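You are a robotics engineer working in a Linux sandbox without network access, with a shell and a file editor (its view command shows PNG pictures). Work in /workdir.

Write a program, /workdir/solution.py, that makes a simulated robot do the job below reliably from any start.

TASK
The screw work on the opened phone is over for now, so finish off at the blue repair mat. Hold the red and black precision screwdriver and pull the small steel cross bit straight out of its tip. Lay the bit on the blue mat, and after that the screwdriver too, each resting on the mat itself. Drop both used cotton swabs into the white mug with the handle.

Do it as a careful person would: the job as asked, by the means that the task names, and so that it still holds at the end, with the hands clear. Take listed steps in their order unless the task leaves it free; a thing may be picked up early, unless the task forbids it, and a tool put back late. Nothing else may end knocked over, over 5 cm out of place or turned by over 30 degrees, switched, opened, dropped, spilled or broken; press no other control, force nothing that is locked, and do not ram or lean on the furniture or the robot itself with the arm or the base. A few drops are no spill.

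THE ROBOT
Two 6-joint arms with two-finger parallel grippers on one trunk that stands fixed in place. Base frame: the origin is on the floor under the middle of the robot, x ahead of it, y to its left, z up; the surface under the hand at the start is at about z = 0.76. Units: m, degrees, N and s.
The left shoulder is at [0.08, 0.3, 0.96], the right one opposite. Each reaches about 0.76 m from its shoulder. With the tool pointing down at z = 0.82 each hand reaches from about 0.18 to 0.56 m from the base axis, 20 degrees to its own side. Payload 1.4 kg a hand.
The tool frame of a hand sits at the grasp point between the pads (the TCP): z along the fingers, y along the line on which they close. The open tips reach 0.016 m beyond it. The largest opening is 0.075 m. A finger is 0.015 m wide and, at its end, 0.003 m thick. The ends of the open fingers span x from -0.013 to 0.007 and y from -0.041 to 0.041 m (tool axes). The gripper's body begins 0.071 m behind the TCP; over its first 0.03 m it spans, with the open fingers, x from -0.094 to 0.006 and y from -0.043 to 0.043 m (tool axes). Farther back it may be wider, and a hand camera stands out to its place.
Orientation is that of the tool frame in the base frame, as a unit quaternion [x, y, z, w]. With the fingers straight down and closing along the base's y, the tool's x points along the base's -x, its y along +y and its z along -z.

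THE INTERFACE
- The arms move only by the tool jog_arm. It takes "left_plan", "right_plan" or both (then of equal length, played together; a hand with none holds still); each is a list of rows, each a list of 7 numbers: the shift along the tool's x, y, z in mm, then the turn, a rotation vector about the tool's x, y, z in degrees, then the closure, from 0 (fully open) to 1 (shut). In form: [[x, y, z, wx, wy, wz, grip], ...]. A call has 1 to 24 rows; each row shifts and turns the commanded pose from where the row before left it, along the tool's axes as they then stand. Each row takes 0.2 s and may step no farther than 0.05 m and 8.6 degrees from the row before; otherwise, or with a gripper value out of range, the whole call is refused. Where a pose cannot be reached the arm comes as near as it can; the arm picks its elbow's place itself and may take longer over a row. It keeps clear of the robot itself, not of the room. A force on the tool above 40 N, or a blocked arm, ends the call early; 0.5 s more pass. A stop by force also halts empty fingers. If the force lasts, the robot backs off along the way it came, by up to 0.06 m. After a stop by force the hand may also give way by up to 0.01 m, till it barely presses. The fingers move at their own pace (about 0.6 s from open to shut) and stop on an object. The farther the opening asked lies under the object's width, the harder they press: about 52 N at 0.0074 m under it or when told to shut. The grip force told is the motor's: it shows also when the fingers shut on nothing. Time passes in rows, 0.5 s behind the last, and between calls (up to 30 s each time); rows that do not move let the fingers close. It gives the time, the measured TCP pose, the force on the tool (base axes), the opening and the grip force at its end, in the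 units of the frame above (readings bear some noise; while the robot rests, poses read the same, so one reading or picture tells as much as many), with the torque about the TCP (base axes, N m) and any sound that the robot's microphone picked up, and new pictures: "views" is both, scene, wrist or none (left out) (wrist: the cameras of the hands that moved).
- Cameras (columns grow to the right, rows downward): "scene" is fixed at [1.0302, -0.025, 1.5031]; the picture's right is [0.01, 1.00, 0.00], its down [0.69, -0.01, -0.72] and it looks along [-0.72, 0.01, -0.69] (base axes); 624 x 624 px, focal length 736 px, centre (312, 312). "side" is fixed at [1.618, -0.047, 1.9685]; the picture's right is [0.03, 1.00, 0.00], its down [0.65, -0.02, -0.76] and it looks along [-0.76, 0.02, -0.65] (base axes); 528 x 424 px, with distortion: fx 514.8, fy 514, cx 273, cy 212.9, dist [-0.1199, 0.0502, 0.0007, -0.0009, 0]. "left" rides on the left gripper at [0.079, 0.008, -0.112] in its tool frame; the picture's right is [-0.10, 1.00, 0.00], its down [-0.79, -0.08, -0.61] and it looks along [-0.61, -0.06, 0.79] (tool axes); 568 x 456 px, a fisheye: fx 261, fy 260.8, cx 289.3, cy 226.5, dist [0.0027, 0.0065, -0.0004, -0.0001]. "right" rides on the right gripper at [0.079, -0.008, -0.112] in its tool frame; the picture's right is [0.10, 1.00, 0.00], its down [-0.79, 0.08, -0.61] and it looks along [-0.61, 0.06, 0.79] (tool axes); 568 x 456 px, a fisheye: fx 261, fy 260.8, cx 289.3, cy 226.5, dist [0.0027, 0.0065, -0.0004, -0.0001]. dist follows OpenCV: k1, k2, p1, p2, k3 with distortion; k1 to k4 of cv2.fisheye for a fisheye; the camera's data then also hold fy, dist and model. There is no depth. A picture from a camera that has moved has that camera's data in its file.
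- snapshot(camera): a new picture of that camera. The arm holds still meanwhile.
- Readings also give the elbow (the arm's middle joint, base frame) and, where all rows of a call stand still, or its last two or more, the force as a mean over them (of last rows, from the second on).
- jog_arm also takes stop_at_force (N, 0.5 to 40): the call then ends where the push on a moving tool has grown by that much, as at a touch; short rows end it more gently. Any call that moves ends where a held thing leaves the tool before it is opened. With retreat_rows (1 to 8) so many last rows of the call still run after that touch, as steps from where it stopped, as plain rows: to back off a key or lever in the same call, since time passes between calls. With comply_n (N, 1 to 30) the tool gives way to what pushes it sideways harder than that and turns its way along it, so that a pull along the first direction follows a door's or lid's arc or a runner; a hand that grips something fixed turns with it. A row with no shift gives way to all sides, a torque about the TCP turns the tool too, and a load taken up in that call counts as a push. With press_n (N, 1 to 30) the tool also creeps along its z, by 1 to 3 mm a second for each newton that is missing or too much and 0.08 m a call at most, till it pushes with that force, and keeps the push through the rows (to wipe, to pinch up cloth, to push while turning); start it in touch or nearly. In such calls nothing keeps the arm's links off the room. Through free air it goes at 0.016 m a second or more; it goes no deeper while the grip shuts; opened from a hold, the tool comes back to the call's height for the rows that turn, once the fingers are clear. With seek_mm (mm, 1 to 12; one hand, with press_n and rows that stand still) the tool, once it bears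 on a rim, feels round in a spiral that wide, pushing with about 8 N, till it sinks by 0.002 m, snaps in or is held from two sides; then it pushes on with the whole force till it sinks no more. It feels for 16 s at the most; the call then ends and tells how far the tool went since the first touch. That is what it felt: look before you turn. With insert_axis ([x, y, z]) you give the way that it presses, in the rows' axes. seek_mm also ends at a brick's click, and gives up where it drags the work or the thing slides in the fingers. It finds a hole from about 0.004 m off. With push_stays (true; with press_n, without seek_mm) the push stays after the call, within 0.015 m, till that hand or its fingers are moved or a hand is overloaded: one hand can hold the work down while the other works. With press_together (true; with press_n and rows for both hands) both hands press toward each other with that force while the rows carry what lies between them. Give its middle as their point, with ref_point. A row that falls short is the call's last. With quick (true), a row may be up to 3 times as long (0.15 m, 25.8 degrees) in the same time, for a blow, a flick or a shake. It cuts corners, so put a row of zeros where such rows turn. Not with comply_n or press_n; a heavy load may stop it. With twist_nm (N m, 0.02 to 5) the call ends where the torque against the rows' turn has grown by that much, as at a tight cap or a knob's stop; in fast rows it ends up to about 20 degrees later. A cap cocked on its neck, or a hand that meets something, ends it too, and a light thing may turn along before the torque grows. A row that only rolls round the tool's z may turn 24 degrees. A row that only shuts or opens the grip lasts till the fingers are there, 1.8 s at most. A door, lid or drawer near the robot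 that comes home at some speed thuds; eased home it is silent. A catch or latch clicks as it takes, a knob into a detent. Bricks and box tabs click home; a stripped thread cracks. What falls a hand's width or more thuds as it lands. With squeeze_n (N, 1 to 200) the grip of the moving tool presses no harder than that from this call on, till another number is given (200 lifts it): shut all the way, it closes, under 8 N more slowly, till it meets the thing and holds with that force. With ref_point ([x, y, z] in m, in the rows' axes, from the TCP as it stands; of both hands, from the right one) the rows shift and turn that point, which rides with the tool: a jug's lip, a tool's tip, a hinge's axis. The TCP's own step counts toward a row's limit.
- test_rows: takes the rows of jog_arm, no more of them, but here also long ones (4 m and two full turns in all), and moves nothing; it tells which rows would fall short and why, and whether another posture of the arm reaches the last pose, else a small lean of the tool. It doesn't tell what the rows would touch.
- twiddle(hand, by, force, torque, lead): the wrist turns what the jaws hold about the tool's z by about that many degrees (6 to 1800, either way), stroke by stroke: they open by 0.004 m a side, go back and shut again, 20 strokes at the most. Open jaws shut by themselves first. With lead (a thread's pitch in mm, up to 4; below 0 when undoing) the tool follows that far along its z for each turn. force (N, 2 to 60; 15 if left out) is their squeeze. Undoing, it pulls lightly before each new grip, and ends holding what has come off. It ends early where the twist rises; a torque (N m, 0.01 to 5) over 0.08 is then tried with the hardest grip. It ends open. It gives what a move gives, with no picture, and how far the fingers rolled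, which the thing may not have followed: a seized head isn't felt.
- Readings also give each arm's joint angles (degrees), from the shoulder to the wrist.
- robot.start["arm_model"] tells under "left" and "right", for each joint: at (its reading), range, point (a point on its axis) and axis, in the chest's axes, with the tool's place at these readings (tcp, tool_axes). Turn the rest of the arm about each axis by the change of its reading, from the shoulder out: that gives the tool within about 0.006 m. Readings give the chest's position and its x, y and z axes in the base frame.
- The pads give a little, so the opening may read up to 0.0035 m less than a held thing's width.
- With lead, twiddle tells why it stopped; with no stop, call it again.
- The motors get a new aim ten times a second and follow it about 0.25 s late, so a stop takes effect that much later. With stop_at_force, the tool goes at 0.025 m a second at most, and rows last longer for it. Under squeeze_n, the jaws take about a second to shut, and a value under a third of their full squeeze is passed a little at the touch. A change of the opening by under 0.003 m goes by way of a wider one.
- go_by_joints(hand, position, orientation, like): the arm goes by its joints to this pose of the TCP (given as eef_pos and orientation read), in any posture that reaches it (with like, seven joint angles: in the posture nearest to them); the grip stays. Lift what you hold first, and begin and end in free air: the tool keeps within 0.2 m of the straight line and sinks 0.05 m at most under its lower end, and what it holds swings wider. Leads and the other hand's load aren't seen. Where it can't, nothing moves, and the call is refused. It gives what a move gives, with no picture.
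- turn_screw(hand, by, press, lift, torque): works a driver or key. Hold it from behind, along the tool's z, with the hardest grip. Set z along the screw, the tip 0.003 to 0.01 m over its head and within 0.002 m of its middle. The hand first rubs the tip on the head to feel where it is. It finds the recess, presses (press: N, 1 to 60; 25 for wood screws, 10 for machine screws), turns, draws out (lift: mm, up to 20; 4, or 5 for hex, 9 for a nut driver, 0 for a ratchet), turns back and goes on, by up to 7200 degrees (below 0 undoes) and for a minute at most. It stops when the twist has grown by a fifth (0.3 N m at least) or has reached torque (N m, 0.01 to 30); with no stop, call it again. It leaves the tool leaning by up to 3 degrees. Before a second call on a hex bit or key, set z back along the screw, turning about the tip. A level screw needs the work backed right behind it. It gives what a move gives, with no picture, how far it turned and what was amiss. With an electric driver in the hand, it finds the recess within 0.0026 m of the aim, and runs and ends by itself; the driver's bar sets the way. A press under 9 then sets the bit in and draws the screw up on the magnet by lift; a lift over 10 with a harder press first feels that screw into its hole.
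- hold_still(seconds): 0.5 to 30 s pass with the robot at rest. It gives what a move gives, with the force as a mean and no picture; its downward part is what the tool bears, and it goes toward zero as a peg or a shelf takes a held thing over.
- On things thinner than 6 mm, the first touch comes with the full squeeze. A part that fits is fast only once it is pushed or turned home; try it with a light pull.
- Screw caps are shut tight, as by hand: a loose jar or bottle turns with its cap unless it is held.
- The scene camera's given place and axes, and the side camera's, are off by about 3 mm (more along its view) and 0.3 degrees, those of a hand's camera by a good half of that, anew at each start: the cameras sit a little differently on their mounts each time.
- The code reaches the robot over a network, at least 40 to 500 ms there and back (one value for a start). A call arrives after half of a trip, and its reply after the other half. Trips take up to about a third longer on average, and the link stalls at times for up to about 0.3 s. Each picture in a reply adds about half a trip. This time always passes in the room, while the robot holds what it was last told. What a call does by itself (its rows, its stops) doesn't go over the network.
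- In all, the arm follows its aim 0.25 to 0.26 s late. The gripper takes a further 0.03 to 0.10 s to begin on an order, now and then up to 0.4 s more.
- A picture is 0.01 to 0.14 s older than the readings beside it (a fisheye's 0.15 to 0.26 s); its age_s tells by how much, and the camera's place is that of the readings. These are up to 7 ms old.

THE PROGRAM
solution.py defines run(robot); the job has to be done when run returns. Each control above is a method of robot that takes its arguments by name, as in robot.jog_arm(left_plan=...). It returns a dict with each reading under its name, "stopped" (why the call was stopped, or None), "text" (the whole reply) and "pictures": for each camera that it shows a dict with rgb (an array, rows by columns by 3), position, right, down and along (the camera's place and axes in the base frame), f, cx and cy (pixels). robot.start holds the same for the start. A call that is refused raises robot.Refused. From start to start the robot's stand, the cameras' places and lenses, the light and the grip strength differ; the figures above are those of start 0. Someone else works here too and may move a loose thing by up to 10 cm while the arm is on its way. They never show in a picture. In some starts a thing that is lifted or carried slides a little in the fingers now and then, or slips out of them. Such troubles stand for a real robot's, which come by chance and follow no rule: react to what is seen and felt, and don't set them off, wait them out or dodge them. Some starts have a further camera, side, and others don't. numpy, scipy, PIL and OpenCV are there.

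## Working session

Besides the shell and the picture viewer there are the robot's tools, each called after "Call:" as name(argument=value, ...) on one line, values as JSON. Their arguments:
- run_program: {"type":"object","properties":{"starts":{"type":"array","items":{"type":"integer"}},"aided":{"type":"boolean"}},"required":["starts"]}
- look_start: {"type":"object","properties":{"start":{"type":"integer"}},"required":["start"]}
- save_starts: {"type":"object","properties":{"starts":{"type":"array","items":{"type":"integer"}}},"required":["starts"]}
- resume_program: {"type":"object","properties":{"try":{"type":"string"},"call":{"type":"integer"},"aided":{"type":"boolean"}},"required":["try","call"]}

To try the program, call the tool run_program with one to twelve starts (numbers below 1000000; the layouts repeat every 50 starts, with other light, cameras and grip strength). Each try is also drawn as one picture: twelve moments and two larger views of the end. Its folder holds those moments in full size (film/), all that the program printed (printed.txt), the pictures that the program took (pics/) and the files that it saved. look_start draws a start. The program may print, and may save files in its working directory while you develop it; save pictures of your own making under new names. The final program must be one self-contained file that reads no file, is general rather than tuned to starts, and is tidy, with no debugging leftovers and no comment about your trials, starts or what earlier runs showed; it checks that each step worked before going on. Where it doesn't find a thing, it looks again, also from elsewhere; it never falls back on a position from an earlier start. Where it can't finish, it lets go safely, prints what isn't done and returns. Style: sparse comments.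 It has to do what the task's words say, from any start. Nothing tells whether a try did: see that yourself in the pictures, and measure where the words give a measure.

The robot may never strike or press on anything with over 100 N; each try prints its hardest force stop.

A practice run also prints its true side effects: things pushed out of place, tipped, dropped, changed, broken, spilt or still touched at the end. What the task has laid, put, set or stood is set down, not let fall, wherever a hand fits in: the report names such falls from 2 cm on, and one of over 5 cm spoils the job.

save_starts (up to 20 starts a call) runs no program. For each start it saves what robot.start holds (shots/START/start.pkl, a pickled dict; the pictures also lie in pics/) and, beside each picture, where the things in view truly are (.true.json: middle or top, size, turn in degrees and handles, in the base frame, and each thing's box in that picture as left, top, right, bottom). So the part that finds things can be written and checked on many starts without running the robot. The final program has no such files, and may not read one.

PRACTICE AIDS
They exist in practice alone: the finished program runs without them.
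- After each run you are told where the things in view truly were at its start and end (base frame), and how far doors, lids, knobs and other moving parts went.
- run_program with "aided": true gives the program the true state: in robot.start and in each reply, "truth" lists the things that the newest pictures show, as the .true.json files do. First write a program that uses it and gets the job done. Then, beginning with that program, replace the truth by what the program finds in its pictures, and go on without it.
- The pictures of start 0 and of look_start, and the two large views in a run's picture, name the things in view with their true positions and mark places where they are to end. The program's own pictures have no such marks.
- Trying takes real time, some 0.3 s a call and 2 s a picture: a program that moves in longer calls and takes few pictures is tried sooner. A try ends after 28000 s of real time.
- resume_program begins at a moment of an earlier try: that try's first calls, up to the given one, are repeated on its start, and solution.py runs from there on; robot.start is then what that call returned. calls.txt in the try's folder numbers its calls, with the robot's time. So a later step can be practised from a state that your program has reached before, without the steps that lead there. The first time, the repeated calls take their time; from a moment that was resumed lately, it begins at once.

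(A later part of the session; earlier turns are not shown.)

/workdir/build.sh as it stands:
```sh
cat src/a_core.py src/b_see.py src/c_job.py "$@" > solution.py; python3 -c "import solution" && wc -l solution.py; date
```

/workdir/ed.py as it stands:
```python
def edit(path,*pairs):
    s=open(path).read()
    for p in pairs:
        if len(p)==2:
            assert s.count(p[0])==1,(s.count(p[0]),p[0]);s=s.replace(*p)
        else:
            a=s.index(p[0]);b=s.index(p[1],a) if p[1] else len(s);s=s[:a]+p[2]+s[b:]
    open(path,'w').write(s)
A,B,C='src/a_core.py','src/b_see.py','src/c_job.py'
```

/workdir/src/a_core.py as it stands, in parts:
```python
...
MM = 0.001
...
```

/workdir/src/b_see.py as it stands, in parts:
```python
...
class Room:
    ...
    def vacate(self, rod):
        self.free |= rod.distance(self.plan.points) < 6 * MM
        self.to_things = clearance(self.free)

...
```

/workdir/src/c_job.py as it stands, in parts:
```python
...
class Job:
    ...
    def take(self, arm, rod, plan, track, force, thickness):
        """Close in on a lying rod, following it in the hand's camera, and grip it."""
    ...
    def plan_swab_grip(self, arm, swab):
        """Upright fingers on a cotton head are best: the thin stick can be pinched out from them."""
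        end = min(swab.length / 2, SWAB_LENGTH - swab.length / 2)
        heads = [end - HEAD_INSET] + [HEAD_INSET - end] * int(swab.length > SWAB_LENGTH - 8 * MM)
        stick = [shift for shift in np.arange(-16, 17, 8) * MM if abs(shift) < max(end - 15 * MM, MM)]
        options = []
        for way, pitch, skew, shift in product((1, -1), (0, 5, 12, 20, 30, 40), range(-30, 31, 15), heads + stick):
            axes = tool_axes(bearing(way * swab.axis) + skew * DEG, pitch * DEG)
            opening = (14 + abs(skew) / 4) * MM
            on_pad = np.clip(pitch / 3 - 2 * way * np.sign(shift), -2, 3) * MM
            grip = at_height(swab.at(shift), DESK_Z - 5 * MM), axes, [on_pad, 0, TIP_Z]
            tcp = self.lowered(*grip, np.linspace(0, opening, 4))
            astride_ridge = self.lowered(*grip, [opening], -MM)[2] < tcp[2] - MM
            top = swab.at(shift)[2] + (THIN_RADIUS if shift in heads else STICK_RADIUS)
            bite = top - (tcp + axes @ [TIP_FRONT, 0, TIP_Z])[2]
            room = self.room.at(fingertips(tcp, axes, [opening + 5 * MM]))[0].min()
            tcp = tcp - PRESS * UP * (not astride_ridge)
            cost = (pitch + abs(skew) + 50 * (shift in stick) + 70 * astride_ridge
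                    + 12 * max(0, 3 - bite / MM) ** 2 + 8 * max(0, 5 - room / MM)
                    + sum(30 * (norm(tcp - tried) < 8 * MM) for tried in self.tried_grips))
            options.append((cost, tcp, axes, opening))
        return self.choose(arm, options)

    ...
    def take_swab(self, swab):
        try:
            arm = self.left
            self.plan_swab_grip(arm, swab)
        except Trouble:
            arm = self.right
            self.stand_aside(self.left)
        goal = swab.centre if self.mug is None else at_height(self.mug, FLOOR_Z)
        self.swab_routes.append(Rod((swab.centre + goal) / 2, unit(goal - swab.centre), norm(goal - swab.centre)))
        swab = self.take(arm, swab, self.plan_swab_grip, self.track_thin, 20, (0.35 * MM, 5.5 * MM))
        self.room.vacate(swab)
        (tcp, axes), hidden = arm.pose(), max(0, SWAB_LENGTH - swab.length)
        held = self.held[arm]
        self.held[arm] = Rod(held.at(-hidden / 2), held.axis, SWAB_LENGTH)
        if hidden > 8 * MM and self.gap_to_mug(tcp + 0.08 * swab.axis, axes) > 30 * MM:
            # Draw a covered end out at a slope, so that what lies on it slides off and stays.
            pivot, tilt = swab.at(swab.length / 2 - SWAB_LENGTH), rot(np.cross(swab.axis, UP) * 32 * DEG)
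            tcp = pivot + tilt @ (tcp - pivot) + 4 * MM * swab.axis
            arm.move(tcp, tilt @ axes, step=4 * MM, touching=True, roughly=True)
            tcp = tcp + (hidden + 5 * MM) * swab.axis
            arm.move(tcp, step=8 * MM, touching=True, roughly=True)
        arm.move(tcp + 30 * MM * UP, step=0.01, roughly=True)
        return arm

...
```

View /workdir/tmp/a.png

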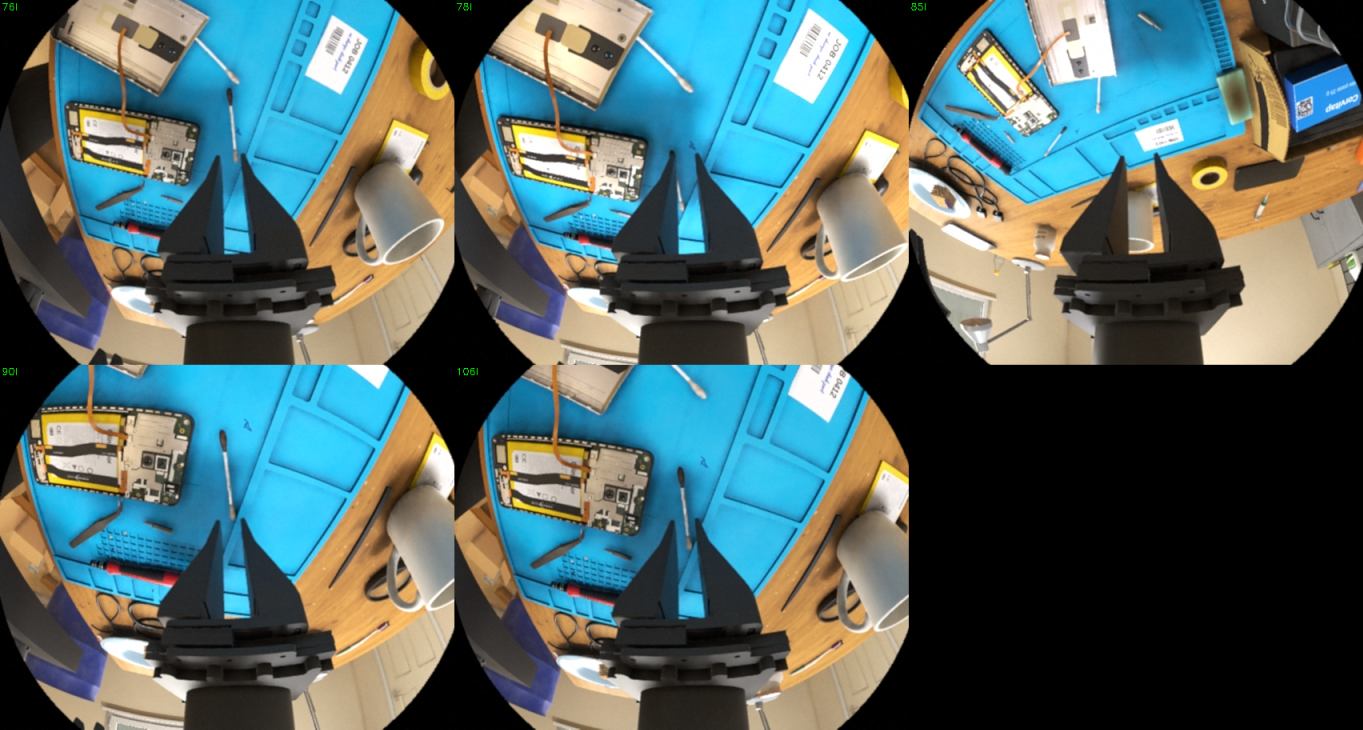

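```bash
cd /workdir && python3 - <<'E'
from ed import *
edit(C,('+ 12 * max(0, 3 - bite / MM) ** 2','+ 30 * max(0, 3 - bite / MM) ** 2'),
('''        swab = self.take(arm, swab, self.plan_swab_grip, self.track_thin, 20, (0.35 * MM, 5.5 * MM))
        self.room.vacate(swab)
''','''        self.room.vacate(swab)
        swab = self.take(arm, swab, self.plan_swab_grip, self.track_thin, 20, (0.35 * MM, 5.5 * MM))
'''))
E
sh build.sh dev/logwrap.py; ls runs/028_start200/film
```

```text
1485 solution.py
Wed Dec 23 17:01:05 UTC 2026
00_0s.png
01_19s.png
02_34s.png
03_59s.png
04_80s.png
05_99s.png
06_112s.png
07_134s.png
08_156s.png
09_193s.png
10_219s.png
11_243s.png
```

Call:
run_program(starts=[206,210,211,212,213,214,215,216,217,218,219,220], aided=false)

```text
start 206: the program ran to its end; ended at 221 s after 151 calls; force stops 0; side effects: none; picture: runs/029_start206/film.png
truly, at the start (base frame, m): precision screwdriver middle [0.327, -0.166, 0.772], turned 10.0 degrees; silicone repair mat middle [0.468, 0.078, 0.763], turned -90.0 degrees; used cotton swab middle [0.509, 0.087, 0.765], turned -69.0 degrees; mug middle [0.708, 0.054, 0.808], turned -90.0 degrees; used cotton swab middle [0.47, 0.149, 0.765], turned 147.0 degrees; pry pick middle [0.41, 0.398, 0.855], turned -80.0 degrees; plastic spacer frame middle [0.445, 0.388, 0.857], turned -100.0 degrees; foam pad case lid middle [0.428, 0.395, 0.851], turned to -0.0 degrees (shut 0.0, open 170.0); black foam pad middle [0.428, 0.395, 0.837], turned -109.0 degrees; foam pad case middle [0.428, 0.395, 0.84], turned -109.0 degrees; pry pick case lid middle [0.432, 0.411, 0.873], turned to -0.0 degrees (shut 0.0, open 170.0); pry pick case middle [0.432, 0.411, 0.862], turned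 -109.0 degrees; thin black cable middle [0.373, -0.25, 0.763]; cracker middle [0.471, -0.365, 0.789], turned -133.0 degrees; cracker middle [0.47, -0.362, 0.784], turned -129.0 degrees; cracker middle [0.47, -0.36, 0.78], turned -131.0 degrees
truly, at the end (base frame, m): precision screwdriver middle [0.44, -0.075, 0.771], turned 96.0 degrees; silicone repair mat middle [0.468, 0.078, 0.763], turned -90.0 degrees; used cotton swab middle [0.719, 0.063, 0.8], turned -23.0 degrees; mug middle [0.708, 0.054, 0.808], turned -90.0 degrees; used cotton swab middle [0.714, 0.064, 0.8], turned 158.0 degrees; plastic spacer frame middle [0.445, 0.388, 0.857], turned -100.0 degrees; pry pick middle [0.41, 0.398, 0.855], turned -80.0 degrees; foam pad case lid middle [0.428, 0.395, 0.851], turned to -0.0 degrees (shut 0.0, open 170.0); pry pick case lid middle [0.432, 0.411, 0.873], turned to -0.0 degrees (shut 0.0, open 170.0); pry pick case middle [0.432, 0.411, 0.862], turned -109.0 degrees; black foam pad middle [0.428, 0.395, 0.837], turned -109.0 degrees; foam pad case middle [0.428, 0.395, 0.84], turned -109.0 degrees; pry pick middle [0.415, 0.437, 0.855], turned 60.0 degrees; cracker middle [0.471, -0.365, 0.789], turned -133.0 degrees; wrapper scrap middle [0.489, -0.35, 0.791], turned -131.0 degrees; cracker middle [0.47, -0.362, 0.784], turned -129.0 degrees
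truly, parts that move: foam pad case lid turns from 0 (shut) to 170 (open) degrees: -0 at the start, -0 to -0 on the way, -0 at the end; pry pick case lid turns from 0 (shut) to 170 (open) degrees: -0 at the start, -0 to -0 on the way, -0 at the end; tweezer leaf turns from 3 (shut) to 0 (open) degrees: 3.2 at the start, 3.2 to 3.2 on the way, 3.2 at the end; screwdriver swivel cap turns from 0 (shut) to 360 (open) degrees: 0 at the start, -5.3 to 1.5 on the way, 1.1 at the end; battery plug turns from 0 (shut) to 80 (open) degrees: -0 at the start, -0 to -0 on the way, -0 at the end; new battery plug turns from 0 (shut) to 80 (open) degrees: 80 at the start, 80 to 80 on the way, 80 at the end; multimeter box lid turns from 0 (shut) to 150 (open) degrees: -0 at the start, -0 to -0 on the way, -0 at the end
pull_bit: stopped in row 7 (right hand): the held thing left the tool; the commanded pose is now the measured one
The job is done.

start 210: the program ran to its end; ended at 256 s after 135 calls; force stops 0; side effects: none; picture: runs/029_start210/film.png
truly, at the start (base frame, m): precision screwdriver middle [0.277, -0.216, 0.772], turned 10.0 degrees; silicone repair mat middle [0.418, 0.028, 0.763], turned -90.0 degrees; used cotton swab middle [0.459, 0.037, 0.765], turned -69.0 degrees; mug middle [0.658, 0.004, 0.808], turned -90.0 degrees; used cotton swab middle [0.42, 0.099, 0.765], turned 147.0 degrees; pry pick middle [0.36, 0.348, 0.855], turned -80.0 degrees; foam pad case lid middle [0.378, 0.345, 0.851], turned to -0.0 degrees (shut 0.0, open 170.0); black foam pad middle [0.378, 0.345, 0.837], turned -109.0 degrees; foam pad case middle [0.378, 0.345, 0.84], turned -109.0 degrees; pry pick case lid middle [0.382, 0.361, 0.873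], turned to -0.0 degrees (shut 0.0, open 170.0); plastic spacer frame middle [0.395, 0.338, 0.857], turned -100.0 degrees; pry pick case middle [0.382, 0.361, 0.862], turned -109.0 degrees; pry pick middle [0.365, 0.387, 0.855], turned 60.0 degrees; multimeter box lid middle [0.348, 0.389, 0.83], turned to -0.0 degrees (shut 0.0, open 150.0); black extension lead middle [0.451, -0.278, 0.765]; pry pick middle [0.412, 0.389, 0.855], turned -10.0 degrees
truly, at the end (base frame, m): precision screwdriver middle [0.399, -0.124, 0.771], turned 96.0 degrees; silicone repair mat middle [0.418, 0.028, 0.763], turned -90.0 degrees; used cotton swab middle [0.667, 0.011, 0.799], turned -29.0 degrees; mug middle [0.658, 0.004, 0.808], turned -90.0 degrees; used cotton swab middle [0.658, 0.015, 0.798], turned 156.0 degrees; pry pick middle [0.36, 0.348, 0.855], turned -80.0 degrees; pry pick case lid middle [0.382, 0.361, 0.873], turned to -0.0 degrees (shut 0.0, open 170.0); foam pad case lid middle [0.378, 0.345, 0.851], turned to -0.0 degrees (shut 0.0, open 170.0); plastic spacer frame middle [0.395, 0.338, 0.857], turned -100.0 degrees; pry pick case middle [0.382, 0.361, 0.862], turned -109.0 degrees; black foam pad middle [0.378, 0.345, 0.837], turned -109.0 degrees; foam pad case middle [0.378, 0.345, 0.84], turned -109.0 degrees; pry pick middle [0.365, 0.387, 0.855], turned 60.0 degrees; multimeter box lid middle [0.348, 0.389, 0.83], turned to -0.0 degrees (shut 0.0, open 150.0); pry pick middle [0.412, 0.389, 0.855], turned -10.0 degrees; multimeter box middle [0.348, 0.389, 0.794], turned -88.0 degrees
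truly, parts that move: foam pad case lid turns from 0 (shut) to 170 (open) degrees: -0 at the start, -0 to -0 on the way, -0 at the end; pry pick case lid turns from 0 (shut) to 170 (open) degrees: -0 at the start, -0 to -0 on the way, -0 at the end; multimeter box lid turns from 0 (shut) to 150 (open) degrees: -0 at the start, -0 to -0 on the way, -0 at the end; tweezer leaf turns from 3 (shut) to 0 (open) degrees: 3.2 at the start, 3.2 to 3.2 on the way, 3.2 at the end; screwdriver swivel cap turns from 0 (shut) to 360 (open) degrees: 0 at the start, -9.4 to 0 on the way, -0.3 at the end; battery plug turns from 0 (shut) to 80 (open) degrees: -0 at the start, -0 to -0 on the way, -0 at the end; new battery plug turns from 0 (shut) to 80 (open) degrees: 80 at the start, 80 to 80 on the way, 80 at the end
The job is done.

start 211: the program ran to its end; ended at 260 s after 139 calls; force stops 0; side effects: none; picture: runs/029_start211/film.png
truly, at the start (base frame, m): precision screwdriver middle [0.327, -0.166, 0.772], turned 10.0 degrees; silicone repair mat middle [0.468, 0.078, 0.763], turned -90.0 degrees; used cotton swab middle [0.509, 0.087, 0.765], turned -69.0 degrees; mug middle [0.708, 0.054, 0.808], turned -90.0 degrees; used cotton swab middle [0.47, 0.149, 0.765], turned 147.0 degrees; pry pick middle [0.41, 0.398, 0.855], turned -80.0 degrees; plastic spacer frame middle [0.445, 0.388, 0.857], turned -100.0 degrees; foam pad case lid middle [0.428, 0.395, 0.851], turned to -0.0 degrees (shut 0.0, open 170.0); black foam pad middle [0.428, 0.395, 0.837], turned -109.0 degrees; foam pad case middle [0.428, 0.395, 0.84], turned -109.0 degrees; pry pick case lid middle [0.432, 0.411, 0.873], turned to -0.0 degrees (shut 0.0, open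 170.0); pry pick case middle [0.432, 0.411, 0.862], turned -109.0 degrees; thin black cable middle [0.373, -0.25, 0.763]; cracker middle [0.471, -0.365, 0.789], turned -133.0 degrees; cracker middle [0.47, -0.362, 0.784], turned -129.0 degrees; plate middle [0.447, -0.368, 0.774], turned -90.0 degrees
truly, at the end (base frame, m): precision screwdriver middle [0.445, -0.075, 0.771], turned 88.0 degrees; silicone repair mat middle [0.468, 0.078, 0.763], turned -90.0 degrees; used cotton swab middle [0.72, 0.062, 0.8], turned -23.0 degrees; mug middle [0.708, 0.054, 0.808], turned -90.0 degrees; used cotton swab middle [0.708, 0.073, 0.786], turned 166.0 degrees; plastic spacer frame middle [0.445, 0.388, 0.857], turned -100.0 degrees; pry pick middle [0.41, 0.398, 0.855], turned -80.0 degrees; foam pad case lid middle [0.428, 0.395, 0.851], turned to -0.0 degrees (shut 0.0, open 170.0); pry pick case lid middle [0.432, 0.411, 0.873], turned to -0.0 degrees (shut 0.0, open 170.0); pry pick case middle [0.432, 0.411, 0.862], turned -109.0 degrees; black foam pad middle [0.428, 0.395, 0.837], turned -109.0 degrees; foam pad case middle [0.428, 0.395, 0.84], turned -109.0 degrees; pry pick middle [0.462, 0.439, 0.855], turned -10.0 degrees; cracker middle [0.471, -0.365, 0.789], turned -133.0 degrees; cracker middle [0.47, -0.362, 0.784], turned -129.0 degrees; wrapper scrap middle [0.489, -0.35, 0.791], turned -131.0 degrees
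truly, parts that move: foam pad case lid turns from 0 (shut) to 170 (open) degrees: -0 at the start, -0 to -0 on the way, -0 at the end; pry pick case lid turns from 0 (shut) to 170 (open) degrees: -0 at the start, -0 to -0 on the way, -0 at the end; multimeter box lid turns from 0 (shut) to 150 (open) degrees: -0 at the start, -0 to -0 on the way, -0 at the end; tweezer leaf turns from 3 (shut) to 0 (open) degrees: 3.2 at the start, 3.2 to 3.2 on the way, 3.2 at the end; screwdriver swivel cap turns from 0 (shut) to 360 (open) degrees: 0 at the start, -3.2 to 0 on the way, -2.1 at the end; battery plug turns from 0 (shut) to 80 (open) degrees: -0 at the start, -0 to -0 on the way, -0 at the end; new battery plug turns from 0 (shut) to 80 (open) degrees: 80 at the start, 80 to 80 on the way, 80 at the end
The job is done.

start 212: the program ran to its end; ended at 201 s after 132 calls; force stops 0; side effects: none; picture: runs/029_start212/film.png
truly, at the start (base frame, m): precision screwdriver middle [0.227, -0.216, 0.772], turned 10.0 degrees; silicone repair mat middle [0.368, 0.028, 0.763], turned -90.0 degrees; used cotton swab middle [0.409, 0.037, 0.765], turned -69.0 degrees; mug middle [0.608, 0.004, 0.808], turned -90.0 degrees; used cotton swab middle [0.37, 0.099, 0.765], turned 147.0 degrees; plastic spacer frame middle [0.345, 0.338, 0.857], turned -100.0 degrees; foam pad case lid middle [0.328, 0.345, 0.851], turned to -0.0 degrees (shut 0.0, open 170.0); pry pick case lid middle [0.332, 0.361, 0.873], turned to -0.0 degrees (shut 0.0, open 170.0); pry pick case middle [0.332, 0.361, 0.862], turned -109.0 degrees; solder paste box middle [0.437, 0.351, 0.815], turned -81.0 degrees; black foam pad middle [0.328, 0.345, 0.837], turned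 -109.0 degrees; foam pad case middle [0.328, 0.345, 0.84], turned -109.0 degrees; pry pick middle [0.362, 0.389, 0.855], turned -10.0 degrees; pry pick middle [0.31, 0.348, 0.855], turned -80.0 degrees; pry pick middle [0.315, 0.387, 0.855], turned 60.0 degrees; black extension lead middle [0.401, -0.278, 0.765]
truly, at the end (base frame, m): precision screwdriver middle [0.346, -0.126, 0.771], turned 96.0 degrees; silicone repair mat middle [0.368, 0.028, 0.763], turned -90.0 degrees; used cotton swab middle [0.618, 0.011, 0.8], turned -32.0 degrees; mug middle [0.608, 0.004, 0.808], turned -90.0 degrees; used cotton swab middle [0.619, 0.015, 0.801], turned 149.0 degrees; plastic spacer frame middle [0.345, 0.338, 0.857], turned -100.0 degrees; pry pick case lid middle [0.332, 0.361, 0.873], turned to -0.0 degrees (shut 0.0, open 170.0); foam pad case lid middle [0.328, 0.345, 0.851], turned to -0.0 degrees (shut 0.0, open 170.0); pry pick case middle [0.332, 0.361, 0.862], turned -109.0 degrees; pry pick middle [0.362, 0.389, 0.855], turned -10.0 degrees; black foam pad middle [0.328, 0.345, 0.837], turned -109.0 degrees; pry pick middle [0.31, 0.348, 0.855], turned -80.0 degrees; foam pad case middle [0.328, 0.345, 0.84], turned -109.0 degrees; solder paste box middle [0.437, 0.351, 0.815], turned -81.0 degrees; pry pick middle [0.315, 0.387, 0.855], turned 60.0 degrees; multimeter box lid middle [0.298, 0.389, 0.83], turned to -0.0 degrees (shut 0.0, open 150.0)
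truly, parts that move: foam pad case lid turns from 0 (shut) to 170 (open) degrees: -0 at the start, -0 to -0 on the way, -0 at the end; pry pick case lid turns from 0 (shut) to 170 (open) degrees: -0 at the start, -0 to -0 on the way, -0 at the end; tool case lid turns from 0 (shut) to 110 (open) degrees: -0 at the start, -0 to -0 on the way, -0 at the end; tweezer leaf turns from 3 (shut) to 0 (open) degrees: 3.2 at the start, 3.2 to 3.2 on the way, 3.2 at the end; screwdriver swivel cap turns from 0 (shut) to 360 (open) degrees: 0 at the start, -6.3 to 0 on the way, -2.6 at the end; battery plug turns from 0 (shut) to 80 (open) degrees: -0 at the start, -0 to -0 on the way, -0 at the end; new battery plug turns from 0 (shut) to 80 (open) degrees: 80 at the start, 80 to 80 on the way, 80 at the end; multimeter box lid turns from 0 (shut) to 150 (open) degrees: -0 at the start, -0 to -0 on the way, -0 at the end
The job is done.

start 213: the program ran to its end; ended at 202 s after 131 calls; force stops 0; side effects: none; picture: runs/029_start213/film.png
truly, at the start (base frame, m): precision screwdriver middle [0.227, -0.166, 0.772], turned 10.0 degrees; silicone repair mat middle [0.368, 0.078, 0.763], turned -90.0 degrees; used cotton swab middle [0.409, 0.087, 0.765], turned -69.0 degrees; mug middle [0.608, 0.054, 0.808], turned -90.0 degrees; used cotton swab middle [0.37, 0.149, 0.765], turned 147.0 degrees; wrapper scrap middle [0.389, -0.35, 0.791], turned -131.0 degrees; plastic spacer frame middle [0.345, 0.388, 0.857], turned -100.0 degrees; cracker middle [0.371, -0.365, 0.789], turned -133.0 degrees; cracker middle [0.37, -0.362, 0.784], turned -129.0 degrees; cracker middle [0.37, -0.36, 0.78], turned -131.0 degrees; foam pad case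 lid middle [0.328, 0.395, 0.851], turned to -0.0 degrees (shut 0.0, open 170.0); scouring pad middle [0.449, 0.295, 0.77]; cracker middle [0.369, -0.357, 0.775], turned -134.0 degrees; black foam pad middle [0.328, 0.395, 0.837], turned -109.0 degrees; cracker middle [0.369, -0.355, 0.771], turned -131.0 degrees; foam pad case middle [0.328, 0.395, 0.84], turned -109.0 degrees
truly, at the end (base frame, m): precision screwdriver middle [0.348, -0.068, 0.771], turned 103.0 degrees; silicone repair mat middle [0.368, 0.078, 0.763], turned -90.0 degrees; mug middle [0.608, 0.054, 0.808], turned -90.0 degrees; used cotton swab middle [0.62, 0.061, 0.812], turned 150.0 degrees; plastic spacer frame middle [0.345, 0.388, 0.857], turned -100.0 degrees; pry pick case lid middle [0.332, 0.411, 0.873], turned to -0.0 degrees (shut 0.0, open 170.0); foam pad case lid middle [0.328, 0.395, 0.851], turned to -0.0 degrees (shut 0.0, open 170.0); pry pick case middle [0.332, 0.411, 0.862], turned -109.0 degrees; black foam pad middle [0.328, 0.395, 0.837], turned -109.0 degrees; foam pad case middle [0.328, 0.395, 0.84], turned -109.0 degrees; pry pick middle [0.31, 0.398, 0.855], turned -80.0 degrees; wrapper scrap middle [0.389, -0.35, 0.791], turned -131.0 degrees; pry pick middle [0.362, 0.439, 0.855], turned -10.0 degrees; solder paste box middle [0.437, 0.401, 0.815], turned -81.0 degrees; cracker middle [0.371, -0.365, 0.789], turned -133.0 degrees; cracker middle [0.37, -0.362, 0.784], turned -129.0 degrees
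truly, parts that move: foam pad case lid turns from 0 (shut) to 170 (open) degrees: -0 at the start, -0 to -0 on the way, -0 at the end; pry pick case lid turns from 0 (shut) to 170 (open) degrees: -0 at the start, -0 to -0 on the way, -0 at the end; tweezer leaf turns from 3 (shut) to 0 (open) degrees: 3.2 at the start, 3.2 to 3.2 on the way, 3.2 at the end; screwdriver swivel cap turns from 0 (shut) to 360 (open) degrees: 0 at the start, -3.2 to 0 on the way, -0.5 at the end; battery plug turns from 0 (shut) to 80 (open) degrees: -0 at the start, -0 to -0 on the way, -0 at the end; new battery plug turns from 0 (shut) to 80 (open) degrees: 80 at the start, 80 to 80 on the way, 80 at the end
The job is done.

start 214: the program ran to its end; ended at 213 s after 136 calls; force stops 0; side effects: none; picture: runs/029_start214/film.png
truly, at the start (base frame, m): precision screwdriver middle [0.277, -0.166, 0.772], turned 10.0 degrees; silicone repair mat middle [0.418, 0.078, 0.763], turned -90.0 degrees; used cotton swab middle [0.459, 0.087, 0.765], turned -69.0 degrees; mug middle [0.658, 0.054, 0.808], turned -90.0 degrees; used cotton swab middle [0.42, 0.149, 0.765], turned 147.0 degrees; pry pick middle [0.36, 0.398, 0.855], turned -80.0 degrees; wrapper scrap middle [0.439, -0.35, 0.791], turned -131.0 degrees; cracker middle [0.421, -0.365, 0.789], turned -133.0 degrees; cracker middle [0.42, -0.362, 0.784], turned -129.0 degrees; cracker middle [0.42, -0.36, 0.78], turned -131.0 degrees; foam pad case lid middle [0.378, 0.395, 0.851], turned to -0.0 degrees (shut 0.0, open 170.0); cracker middle [0.419, -0.357, 0.775], turned -134.0 degrees; plastic spacer frame middle [0.395, 0.388, 0.857], turned -100.0 degrees; cracker middle [0.419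, -0.355, 0.771], turned -131.0 degrees; black foam pad middle [0.378, 0.395, 0.837], turned -109.0 degrees; foam pad case middle [0.378, 0.395, 0.84], turned -109.0 degrees
truly, at the end (base frame, m): precision screwdriver middle [0.389, -0.079, 0.771], turned 91.0 degrees; silicone repair mat middle [0.418, 0.078, 0.763], turned -90.0 degrees; used cotton swab middle [0.667, 0.062, 0.799], turned -24.0 degrees; mug middle [0.658, 0.054, 0.808], turned -90.0 degrees; used cotton swab middle [0.662, 0.063, 0.8], turned 152.0 degrees; pry pick middle [0.36, 0.398, 0.855], turned -80.0 degrees; foam pad case lid middle [0.378, 0.395, 0.851], turned to -0.0 degrees (shut 0.0, open 170.0); plastic spacer frame middle [0.395, 0.388, 0.857], turned -100.0 degrees; pry pick case lid middle [0.382, 0.411, 0.873], turned to -0.0 degrees (shut 0.0, open 170.0); pry pick case middle [0.382, 0.411, 0.862], turned -109.0 degrees; black foam pad middle [0.378, 0.395, 0.837], turned -109.0 degrees; foam pad case middle [0.378, 0.395, 0.84], turned -109.0 degrees; wrapper scrap middle [0.439, -0.35, 0.791], turned -131.0 degrees; pry pick middle [0.365, 0.437, 0.855], turned 60.0 degrees; cracker middle [0.421, -0.365, 0.789], turned -133.0 degrees; cracker middle [0.42, -0.362, 0.784], turned -129.0 degrees
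truly, parts that move: foam pad case lid turns from 0 (shut) to 170 (open) degrees: -0 at the start, -0 to -0 on the way, -0 at the end; pry pick case lid turns from 0 (shut) to 170 (open) degrees: -0 at the start, -0 to -0 on the way, -0 at the end; tweezer leaf turns from 3 (shut) to 0 (open) degrees: 3.2 at the start, 3.2 to 3.2 on the way, 3.2 at the end; screwdriver swivel cap turns from 0 (shut) to 360 (open) degrees: 0 at the start, -1.1 to 0 on the way, -0.4 at the end; battery plug turns from 0 (shut) to 80 (open) degrees: -0 at the start, -0 to -0 on the way, -0 at the end; new battery plug turns from 0 (shut) to 80 (open) degrees: 80 at the start, 80 to 80 on the way, 80 at the end; multimeter box lid turns from 0 (shut) to 150 (open) degrees: -0 at the start, -0 to -0 on the way, -0 at the end
The job is done.

start 215: the program ran to its end; ended at 200 s after 133 calls; force stops 0; side effects: none; picture: runs/029_start215/film.png
truly, at the start (base frame, m): precision screwdriver middle [0.277, -0.216, 0.772], turned 10.0 degrees; silicone repair mat middle [0.418, 0.028, 0.763], turned -90.0 degrees; used cotton swab middle [0.459, 0.037, 0.765], turned -69.0 degrees; mug middle [0.658, 0.004, 0.808], turned -90.0 degrees; used cotton swab middle [0.42, 0.099, 0.765], turned 147.0 degrees; pry pick middle [0.36, 0.348, 0.855], turned -80.0 degrees; foam pad case lid middle [0.378, 0.345, 0.851], turned to -0.0 degrees (shut 0.0, open 170.0); pry pick case lid middle [0.382, 0.361, 0.873], turned to -0.0 degrees (shut 0.0, open 170.0); black foam pad middle [0.378, 0.345, 0.837], turned -109.0 degrees; foam pad case middle [0.378, 0.345, 0.84], turned -109.0 degrees; plastic spacer frame middle [0.395, 0.338, 0.857], turned -100.0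 degrees; pry pick case middle [0.382, 0.361, 0.862], turned -109.0 degrees; pry pick middle [0.365, 0.387, 0.855], turned 60.0 degrees; multimeter box lid middle [0.348, 0.389, 0.83], turned to -0.0 degrees (shut 0.0, open 150.0); black extension lead middle [0.451, -0.278, 0.765]; thin black cable middle [0.323, -0.3, 0.763]
truly, at the end (base frame, m): precision screwdriver middle [0.397, -0.114, 0.771], turned 103.0 degrees; silicone repair mat middle [0.418, 0.028, 0.763], turned -90.0 degrees; mug middle [0.658, 0.004, 0.808], turned -90.0 degrees; pry pick middle [0.36, 0.348, 0.855], turned -80.0 degrees; pry pick case lid middle [0.382, 0.361, 0.873], turned to -0.0 degrees (shut 0.0, open 170.0); foam pad case lid middle [0.378, 0.345, 0.851], turned to -0.0 degrees (shut 0.0, open 170.0); plastic spacer frame middle [0.395, 0.338, 0.857], turned -100.0 degrees; pry pick case middle [0.382, 0.361, 0.862], turned -109.0 degrees; black foam pad middle [0.378, 0.345, 0.837], turned -109.0 degrees; foam pad case middle [0.378, 0.345, 0.84], turned -109.0 degrees; pry pick middle [0.365, 0.387, 0.855], turned 60.0 degrees; multimeter box lid middle [0.348, 0.389, 0.83], turned to -0.0 degrees (shut 0.0, open 150.0); pry pick middle [0.412, 0.389, 0.855], turned -10.0 degrees; black extension lead middle [0.451, -0.278, 0.765]; wrapper scrap middle [0.439, -0.4, 0.791], turned -131.0 degrees; cracker middle [0.421, -0.415, 0.789], turned -133.0 degrees
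truly, parts that move: foam pad case lid turns from 0 (shut) to 170 (open) degrees: -0 at the start, -0 to -0 on the way, -0 at the end; pry pick case lid turns from 0 (shut) to 170 (open) degrees: -0 at the start, -0 to -0 on the way, -0 at the end; multimeter box lid turns from 0 (shut) to 150 (open) degrees: -0 at the start, -0 to -0 on the way, -0 at the end; tweezer leaf turns from 3 (shut) to 0 (open) degrees: 3.2 at the start, 3.2 to 3.2 on the way, 3.2 at the end; screwdriver swivel cap turns from 0 (shut) to 360 (open) degrees: 0 at the start, -3.8 to 0 on the way, -1.2 at the end; battery plug turns from 0 (shut) to 80 (open) degrees: -0 at the start, -0 to -0 on the way, -0 at the end; new battery plug turns from 0 (shut) to 80 (open) degrees: 80 at the start, 80 to 80 on the way, 80 at the end
The job is done.

start 216: the program ran to its end; ended at 288 s after 138 calls; force stops 0; side effects: none; picture: runs/029_start216/film.png
truly, at the start (base frame, m): precision screwdriver middle [0.327, -0.166, 0.772], turned 10.0 degrees; silicone repair mat middle [0.468, 0.078, 0.763], turned -90.0 degrees; used cotton swab middle [0.509, 0.087, 0.765], turned -69.0 degrees; mug middle [0.708, 0.054, 0.808], turned -90.0 degrees; used cotton swab middle [0.47, 0.149, 0.765], turned 147.0 degrees; plastic spacer frame middle [0.445, 0.388, 0.857], turned -100.0 degrees; pry pick middle [0.41, 0.398, 0.855], turned -80.0 degrees; foam pad case lid middle [0.428, 0.395, 0.851], turned to -0.0 degrees (shut 0.0, open 170.0); black foam pad middle [0.428, 0.395, 0.837], turned -109.0 degrees; foam pad case middle [0.428, 0.395, 0.84], turned -109.0 degrees; pry pick case lid middle [0.432, 0.411, 0.873], turned to -0.0 degrees (shut 0.0, open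 170.0); pry pick case middle [0.432, 0.411, 0.862], turned -109.0 degrees; cracker middle [0.471, -0.365, 0.789], turned -133.0 degrees; thin black cable middle [0.373, -0.25, 0.763]; cracker middle [0.47, -0.362, 0.784], turned -129.0 degrees; plate middle [0.447, -0.368, 0.774], turned -90.0 degrees
truly, at the end (base frame, m): precision screwdriver middle [0.448, -0.076, 0.771], turned 95.0 degrees; silicone repair mat middle [0.468, 0.078, 0.763], turned -90.0 degrees; used cotton swab middle [0.715, 0.062, 0.798], turned -26.0 degrees; mug middle [0.708, 0.054, 0.808], turned -90.0 degrees; used cotton swab middle [0.708, 0.07, 0.788], turned 173.0 degrees; pry pick middle [0.41, 0.398, 0.855], turned -80.0 degrees; plastic spacer frame middle [0.445, 0.388, 0.857], turned -100.0 degrees; pry pick case lid middle [0.432, 0.411, 0.873], turned to -0.0 degrees (shut 0.0, open 170.0); foam pad case lid middle [0.428, 0.395, 0.851], turned to -0.0 degrees (shut 0.0, open 170.0); pry pick case middle [0.432, 0.411, 0.862], turned -109.0 degrees; black foam pad middle [0.428, 0.395, 0.837], turned -109.0 degrees; foam pad case middle [0.428, 0.395, 0.84], turned -109.0 degrees; pry pick middle [0.415, 0.437, 0.855], turned 60.0 degrees; pry pick middle [0.462, 0.439, 0.855], turned -10.0 degrees; multimeter box lid middle [0.398, 0.439, 0.83], turned to -0.0 degrees (shut 0.0, open 150.0); cracker middle [0.471, -0.365, 0.789], turned -133.0 degrees
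truly, parts that move: foam pad case lid turns from 0 (shut) to 170 (open) degrees: -0 at the start, -0 to -0 on the way, -0 at the end; pry pick case lid turns from 0 (shut) to 170 (open) degrees: -0 at the start, -0 to -0 on the way, -0 at the end; multimeter box lid turns from 0 (shut) to 150 (open) degrees: -0 at the start, -0 to -0 on the way, -0 at the end; tweezer leaf turns from 3 (shut) to 0 (open) degrees: 3.2 at the start, 3.2 to 3.2 on the way, 3.2 at the end; screwdriver swivel cap turns from 0 (shut) to 360 (open) degrees: 0 at the start, -0.1 to 0 on the way, -0.1 at the end; battery plug turns from 0 (shut) to 80 (open) degrees: -0 at the start, -0 to -0 on the way, -0 at the end; new battery plug turns from 0 (shut) to 80 (open) degrees: 80 at the start, 80 to 80 on the way, 80 at the end
The job is done.

start 217: the program ran to its end; ended at 261 s after 134 calls; force stops 0; side effects: none; picture: runs/029_start217/film.png
truly, at the start (base frame, m): precision screwdriver middle [0.227, -0.216, 0.772], turned 10.0 degrees; silicone repair mat middle [0.368, 0.028, 0.763], turned -90.0 degrees; used cotton swab middle [0.409, 0.037, 0.765], turned -69.0 degrees; mug middle [0.608, 0.004, 0.808], turned -90.0 degrees; used cotton swab middle [0.37, 0.099, 0.765], turned 147.0 degrees; plastic spacer frame middle [0.345, 0.338, 0.857], turned -100.0 degrees; foam pad case lid middle [0.328, 0.345, 0.851], turned to -0.0 degrees (shut 0.0, open 170.0); pry pick case lid middle [0.332, 0.361, 0.873], turned to -0.0 degrees (shut 0.0, open 170.0); pry pick case middle [0.332, 0.361, 0.862], turned -109.0 degrees; solder paste box middle [0.437, 0.351, 0.815], turned -81.0 degrees; black foam pad middle [0.328, 0.345, 0.837], turned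 -109.0 degrees; foam pad case middle [0.328, 0.345, 0.84], turned -109.0 degrees; pry pick middle [0.362, 0.389, 0.855], turned -10.0 degrees; pry pick middle [0.31, 0.348, 0.855], turned -80.0 degrees; pry pick middle [0.315, 0.387, 0.855], turned 60.0 degrees; black extension lead middle [0.401, -0.278, 0.765]
truly, at the end (base frame, m): precision screwdriver middle [0.347, -0.118, 0.771], turned 97.0 degrees; silicone repair mat middle [0.368, 0.028, 0.763], turned -90.0 degrees; used cotton swab middle [0.618, 0.011, 0.8], turned -32.0 degrees; mug middle [0.608, 0.004, 0.808], turned -90.0 degrees; used cotton swab middle [0.611, 0.017, 0.8], turned 145.0 degrees; plastic spacer frame middle [0.345, 0.338, 0.857], turned -100.0 degrees; pry pick case lid middle [0.332, 0.361, 0.873], turned to -0.0 degrees (shut 0.0, open 170.0); foam pad case lid middle [0.328, 0.345, 0.851], turned to -0.0 degrees (shut 0.0, open 170.0); pry pick case middle [0.332, 0.361, 0.862], turned -109.0 degrees; pry pick middle [0.362, 0.389, 0.855], turned -10.0 degrees; pry pick middle [0.31, 0.348, 0.855], turned -80.0 degrees; black foam pad middle [0.328, 0.345, 0.837], turned -109.0 degrees; foam pad case middle [0.328, 0.345, 0.84], turned -109.0 degrees; pry pick middle [0.315, 0.387, 0.855], turned 60.0 degrees; solder paste box middle [0.437, 0.351, 0.815], turned -81.0 degrees; multimeter box lid middle [0.298, 0.389, 0.83], turned to -0.0 degrees (shut 0.0, open 150.0)
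truly, parts that move: foam pad case lid turns from 0 (shut) to 170 (open) degrees: -0 at the start, -0 to -0 on the way, -0 at the end; pry pick case lid turns from 0 (shut) to 170 (open) degrees: -0 at the start, -0 to -0 on the way, -0 at the end; multimeter box lid turns from 0 (shut) to 150 (open) degrees: -0 at the start, -0 to -0 on the way, -0 at the end; tweezer leaf turns from 3 (shut) to 0 (open) degrees: 3.2 at the start, 3.2 to 3.2 on the way, 3.2 at the end; screwdriver swivel cap turns from 0 (shut) to 360 (open) degrees: 0 at the start, 0 to 0.2 on the way, 0.2 at the end; battery plug turns from 0 (shut) to 80 (open) degrees: -0 at the start, -0 to -0 on the way, -0 at the end; new battery plug turns from 0 (shut) to 80 (open) degrees: 80 at the start, 80 to 80 on the way, 80 at the end
The job is done.

start 218: the program ran to its end; ended at 211 s after 133 calls; force stops 0; side effects: none; picture: runs/029_start218/film.png
truly, at the start (base frame, m): precision screwdriver middle [0.227, -0.166, 0.772], turned 10.0 degrees; silicone repair mat middle [0.368, 0.078, 0.763], turned -90.0 degrees; used cotton swab middle [0.409, 0.087, 0.765], turned -69.0 degrees; mug middle [0.608, 0.054, 0.808], turned -90.0 degrees; used cotton swab middle [0.37, 0.149, 0.765], turned 147.0 degrees; wrapper scrap middle [0.389, -0.35, 0.791], turned -131.0 degrees; plastic spacer frame middle [0.345, 0.388, 0.857], turned -100.0 degrees; cracker middle [0.371, -0.365, 0.789], turned -133.0 degrees; cracker middle [0.37, -0.362, 0.784], turned -129.0 degrees; cracker middle [0.37, -0.36, 0.78], turned -131.0 degrees; foam pad case lid middle [0.328, 0.395, 0.851], turned to -0.0 degrees (shut 0.0, open 170.0); cracker middle [0.369, -0.357,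 0.775], turned -134.0 degrees; scouring pad middle [0.449, 0.295, 0.77]; cracker middle [0.369, -0.355, 0.771], turned -131.0 degrees; black foam pad middle [0.328, 0.395, 0.837], turned -109.0 degrees; foam pad case middle [0.328, 0.395, 0.84], turned -109.0 degrees
truly, at the end (base frame, m): precision screwdriver middle [0.339, -0.076, 0.771], turned 89.0 degrees; silicone repair mat middle [0.368, 0.078, 0.763], turned -90.0 degrees; used cotton swab middle [0.618, 0.063, 0.8], turned -27.0 degrees; mug middle [0.608, 0.054, 0.808], turned -90.0 degrees; used cotton swab middle [0.608, 0.07, 0.787], turned 177.0 degrees; plastic spacer frame middle [0.345, 0.388, 0.857], turned -100.0 degrees; pry pick case lid middle [0.332, 0.411, 0.873], turned to -0.0 degrees (shut 0.0, open 170.0); foam pad case lid middle [0.328, 0.395, 0.851], turned to -0.0 degrees (shut 0.0, open 170.0); pry pick case middle [0.332, 0.411, 0.862], turned -109.0 degrees; black foam pad middle [0.328, 0.395, 0.837], turned -109.0 degrees; foam pad case middle [0.328, 0.395, 0.84], turned -109.0 degrees; pry pick middle [0.31, 0.398, 0.855], turned -80.0 degrees; wrapper scrap middle [0.389, -0.35, 0.791], turned -131.0 degrees; solder paste box middle [0.437, 0.401, 0.815], turned -81.0 degrees; cracker middle [0.371, -0.365, 0.789], turned -133.0 degrees; cracker middle [0.37, -0.362, 0.784], turned -129.0 degrees
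truly, parts that move: foam pad case lid turns from 0 (shut) to 170 (open) degrees: -0 at the start, -0 to -0 on the way, -0 at the end; pry pick case lid turns from 0 (shut) to 170 (open) degrees: -0 at the start, -0 to -0 on the way, -0 at the end; tweezer leaf turns from 3 (shut) to 0 (open) degrees: 3.2 at the start, 3.2 to 3.2 on the way, 3.2 at the end; screwdriver swivel cap turns from 0 (shut) to 360 (open) degrees: 0 at the start, 0 to 2.8 on the way, 1.2 at the end; battery plug turns from 0 (shut) to 80 (open) degrees: -0 at the start, -0 to -0 on the way, -0 at the end; new battery plug turns from 0 (shut) to 80 (open) degrees: 80 at the start, 80 to 80 on the way, 80 at the end
The job is done.

start 219: the program ran to its end; ended at 270 s after 134 calls; force stops 0; side effects: none; picture: runs/029_start219/film.png
truly, at the start (base frame, m): precision screwdriver middle [0.277, -0.166, 0.772], turned 10.0 degrees; silicone repair mat middle [0.418, 0.078, 0.763], turned -90.0 degrees; used cotton swab middle [0.459, 0.087, 0.765], turned -69.0 degrees; mug middle [0.658, 0.054, 0.808], turned -90.0 degrees; used cotton swab middle [0.42, 0.149, 0.765], turned 147.0 degrees; plastic spacer frame middle [0.395, 0.388, 0.857], turned -100.0 degrees; foam pad case lid middle [0.378, 0.395, 0.851], turned to -0.0 degrees (shut 0.0, open 170.0); pry pick middle [0.36, 0.398, 0.855], turned -80.0 degrees; black foam pad middle [0.378, 0.395, 0.837], turned -109.0 degrees; foam pad case middle [0.378, 0.395, 0.84], turned -109.0 degrees; pry pick case lid middle [0.382, 0.411, 0.873], turned to -0.0 degrees (shut 0.0, open 170.0); wrapper scrap middle [0.439, -0.35, 0.791], turned -131.0 degrees; cracker middle [0.421, -0.365, 0.789],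 turned -133.0 degrees; pry pick case middle [0.382, 0.411, 0.862], turned -109.0 degrees; cracker middle [0.42, -0.362, 0.784], turned -129.0 degrees; cracker middle [0.42, -0.36, 0.78], turned -131.0 degrees
truly, at the end (base frame, m): precision screwdriver middle [0.396, -0.076, 0.771], turned 95.0 degrees; silicone repair mat middle [0.418, 0.078, 0.763], turned -90.0 degrees; mug middle [0.658, 0.054, 0.808], turned -90.0 degrees; used cotton swab middle [0.658, 0.07, 0.787], turned 175.0 degrees; plastic spacer frame middle [0.395, 0.388, 0.857], turned -100.0 degrees; pry pick case lid middle [0.382, 0.411, 0.873], turned to -0.0 degrees (shut 0.0, open 170.0); foam pad case lid middle [0.378, 0.395, 0.851], turned to -0.0 degrees (shut 0.0, open 170.0); pry pick middle [0.36, 0.398, 0.855], turned -80.0 degrees; pry pick case middle [0.382, 0.411, 0.862], turned -109.0 degrees; black foam pad middle [0.378, 0.395, 0.837], turned -109.0 degrees; foam pad case middle [0.378, 0.395, 0.84], turned -109.0 degrees; wrapper scrap middle [0.439, -0.35, 0.791], turned -131.0 degrees; pry pick middle [0.412, 0.439, 0.855], turned -10.0 degrees; cracker middle [0.421, -0.365, 0.789], turned -133.0 degrees; pry pick middle [0.365, 0.437, 0.855], turned 60.0 degrees; cracker middle [0.42, -0.362, 0.784], turned -129.0 degrees
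truly, parts that move: foam pad case lid turns from 0 (shut) to 170 (open) degrees: -0 at the start, -0 to -0 on the way, -0 at the end; pry pick case lid turns from 0 (shut) to 170 (open) degrees: -0 at the start, -0 to -0 on the way, -0 at the end; tweezer leaf turns from 3 (shut) to 0 (open) degrees: 3.2 at the start, 3.2 to 3.2 on the way, 3.2 at the end; screwdriver swivel cap turns from 0 (shut) to 360 (open) degrees: 0 at the start, -5 to 0.1 on the way, -0 at the end; battery plug turns from 0 (shut) to 80 (open) degrees: -0 at the start, -0 to -0 on the way, -0 at the end; new battery plug turns from 0 (shut) to 80 (open) degrees: 80 at the start, 80 to 80 on the way, 80 at the end; multimeter box lid turns from 0 (shut) to 150 (open) degrees: -0 at the start, -0 to -0 on the way, -0 at the end
The job is done.

start 220: the program ran to its end; ended at 240 s after 133 calls; force stops 0; side effects: none; picture: runs/029_start220/film.png
truly, at the start (base frame, m): precision screwdriver middle [0.277, -0.216, 0.772], turned 10.0 degrees; silicone repair mat middle [0.418, 0.028, 0.763], turned -90.0 degrees; used cotton swab middle [0.459, 0.037, 0.765], turned -69.0 degrees; mug middle [0.658, 0.004, 0.808], turned -90.0 degrees; used cotton swab middle [0.42, 0.099, 0.765], turned 147.0 degrees; plastic spacer frame middle [0.395, 0.338, 0.857], turned -100.0 degrees; foam pad case lid middle [0.378, 0.345, 0.851], turned to -0.0 degrees (shut 0.0, open 170.0); pry pick case lid middle [0.382, 0.361, 0.873], turned to -0.0 degrees (shut 0.0, open 170.0); pry pick case middle [0.382, 0.361, 0.862], turned -109.0 degrees; pry pick middle [0.36, 0.348, 0.855], turned -80.0 degrees; black foam pad middle [0.378, 0.345, 0.837], turned -109.0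 degrees; foam pad case middle [0.378, 0.345, 0.84], turned -109.0 degrees; pry pick middle [0.412, 0.389, 0.855], turned -10.0 degrees; pry pick middle [0.365, 0.387, 0.855], turned 60.0 degrees; multimeter box lid middle [0.348, 0.389, 0.83], turned to -0.0 degrees (shut 0.0, open 150.0); solder paste box middle [0.487, 0.351, 0.815], turned -81.0 degrees
truly, at the end (base frame, m): precision screwdriver middle [0.398, -0.119, 0.771], turned 102.0 degrees; silicone repair mat middle [0.418, 0.028, 0.763], turned -90.0 degrees; used cotton swab middle [0.665, 0.01, 0.799], turned -24.0 degrees; mug middle [0.658, 0.004, 0.808], turned -90.0 degrees; used cotton swab middle [0.669, 0.012, 0.811], turned 159.0 degrees; pry pick case lid middle [0.382, 0.361, 0.873], turned to -0.0 degrees (shut 0.0, open 170.0); plastic spacer frame middle [0.395, 0.338, 0.857], turned -100.0 degrees; foam pad case lid middle [0.378, 0.345, 0.851], turned to -0.0 degrees (shut 0.0, open 170.0); pry pick case middle [0.382, 0.361, 0.862], turned -109.0 degrees; pry pick middle [0.36, 0.348, 0.855], turned -80.0 degrees; black foam pad middle [0.378, 0.345, 0.837], turned -109.0 degrees; foam pad case middle [0.378, 0.345, 0.84], turned -109.0 degrees; pry pick middle [0.412, 0.389, 0.855], turned -10.0 degrees; pry pick middle [0.365, 0.387, 0.855], turned 60.0 degrees; multimeter box lid middle [0.348, 0.389, 0.83], turned to -0.0 degrees (shut 0.0, open 150.0); solder paste box middle [0.487, 0.351, 0.815], turned -81.0 degrees
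truly, parts that move: foam pad case lid turns from 0 (shut) to 170 (open) degrees: -0 at the start, -0 to -0 on the way, -0 at the end; pry pick case lid turns from 0 (shut) to 170 (open) degrees: -0 at the start, -0 to -0 on the way, -0 at the end; multimeter box lid turns from 0 (shut) to 150 (open) degrees: -0 at the start, -0 to -0 on the way, -0 at the end; tweezer leaf turns from 3 (shut) to 0 (open) degrees: 3.2 at the start, 3.2 to 3.2 on the way, 3.2 at the end; screwdriver swivel cap turns from 0 (shut) to 360 (open) degrees: 0 at the start, -1.9 to 0.9 on the way, 0.7 at the end; battery plug turns from 0 (shut) to 80 (open) degrees: -0 at the start, -0 to -0 on the way, -0 at the end; new battery plug turns from 0 (shut) to 80 (open) degrees: 80 at the start, 80 to 80 on the way, 80 at the end
The job is done.
```

```bash
cd /workdir && cat mont.py; cat > ends.py <<'E'
import sys,glob,cv2,numpy as np
from mont import mont
ims=[]
for d in sorted(sum((glob.glob(f'runs/{int(a):03d}_*') for a in sys.argv[1:]),[])):
    im=cv2.imread(sorted(glob.glob(d+'/film/*'))[-1]);ims.append(im)
print(ims[0].shape, cv2.imread(d+'/film.png').shape)
E
python3 ends.py 29
```

```text
import sys,cv2,numpy as np
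def mont(ims,cols,out,scale=1):
    h=max(i.shape[0] for i in ims);w=max(i.shape[1] for i in ims)
    rows=(len(ims)+cols-1)//cols
    M=np.zeros((rows*h,cols*w,3),np.uint8)
    for k,i in enumerate(ims):
        M[k//cols*h:k//cols*h+i.shape[0],k%cols*w:k%cols*w+i.shape[1]]=i
    if scale!=1:M=cv2.resize(M,None,fx=scale,fy=scale,interpolation=cv2.INTER_CUBIC if scale>1 else cv2.INTER_AREA)
    cv2.imwrite(out,M)
if __name__=='__main__':
    mont([cv2.imread(f) for f in sys.argv[4:]],int(sys.argv[2]),sys.argv[1],float(sys.argv[3]))
(400, 640, 3) (1000, 1280, 3)
```

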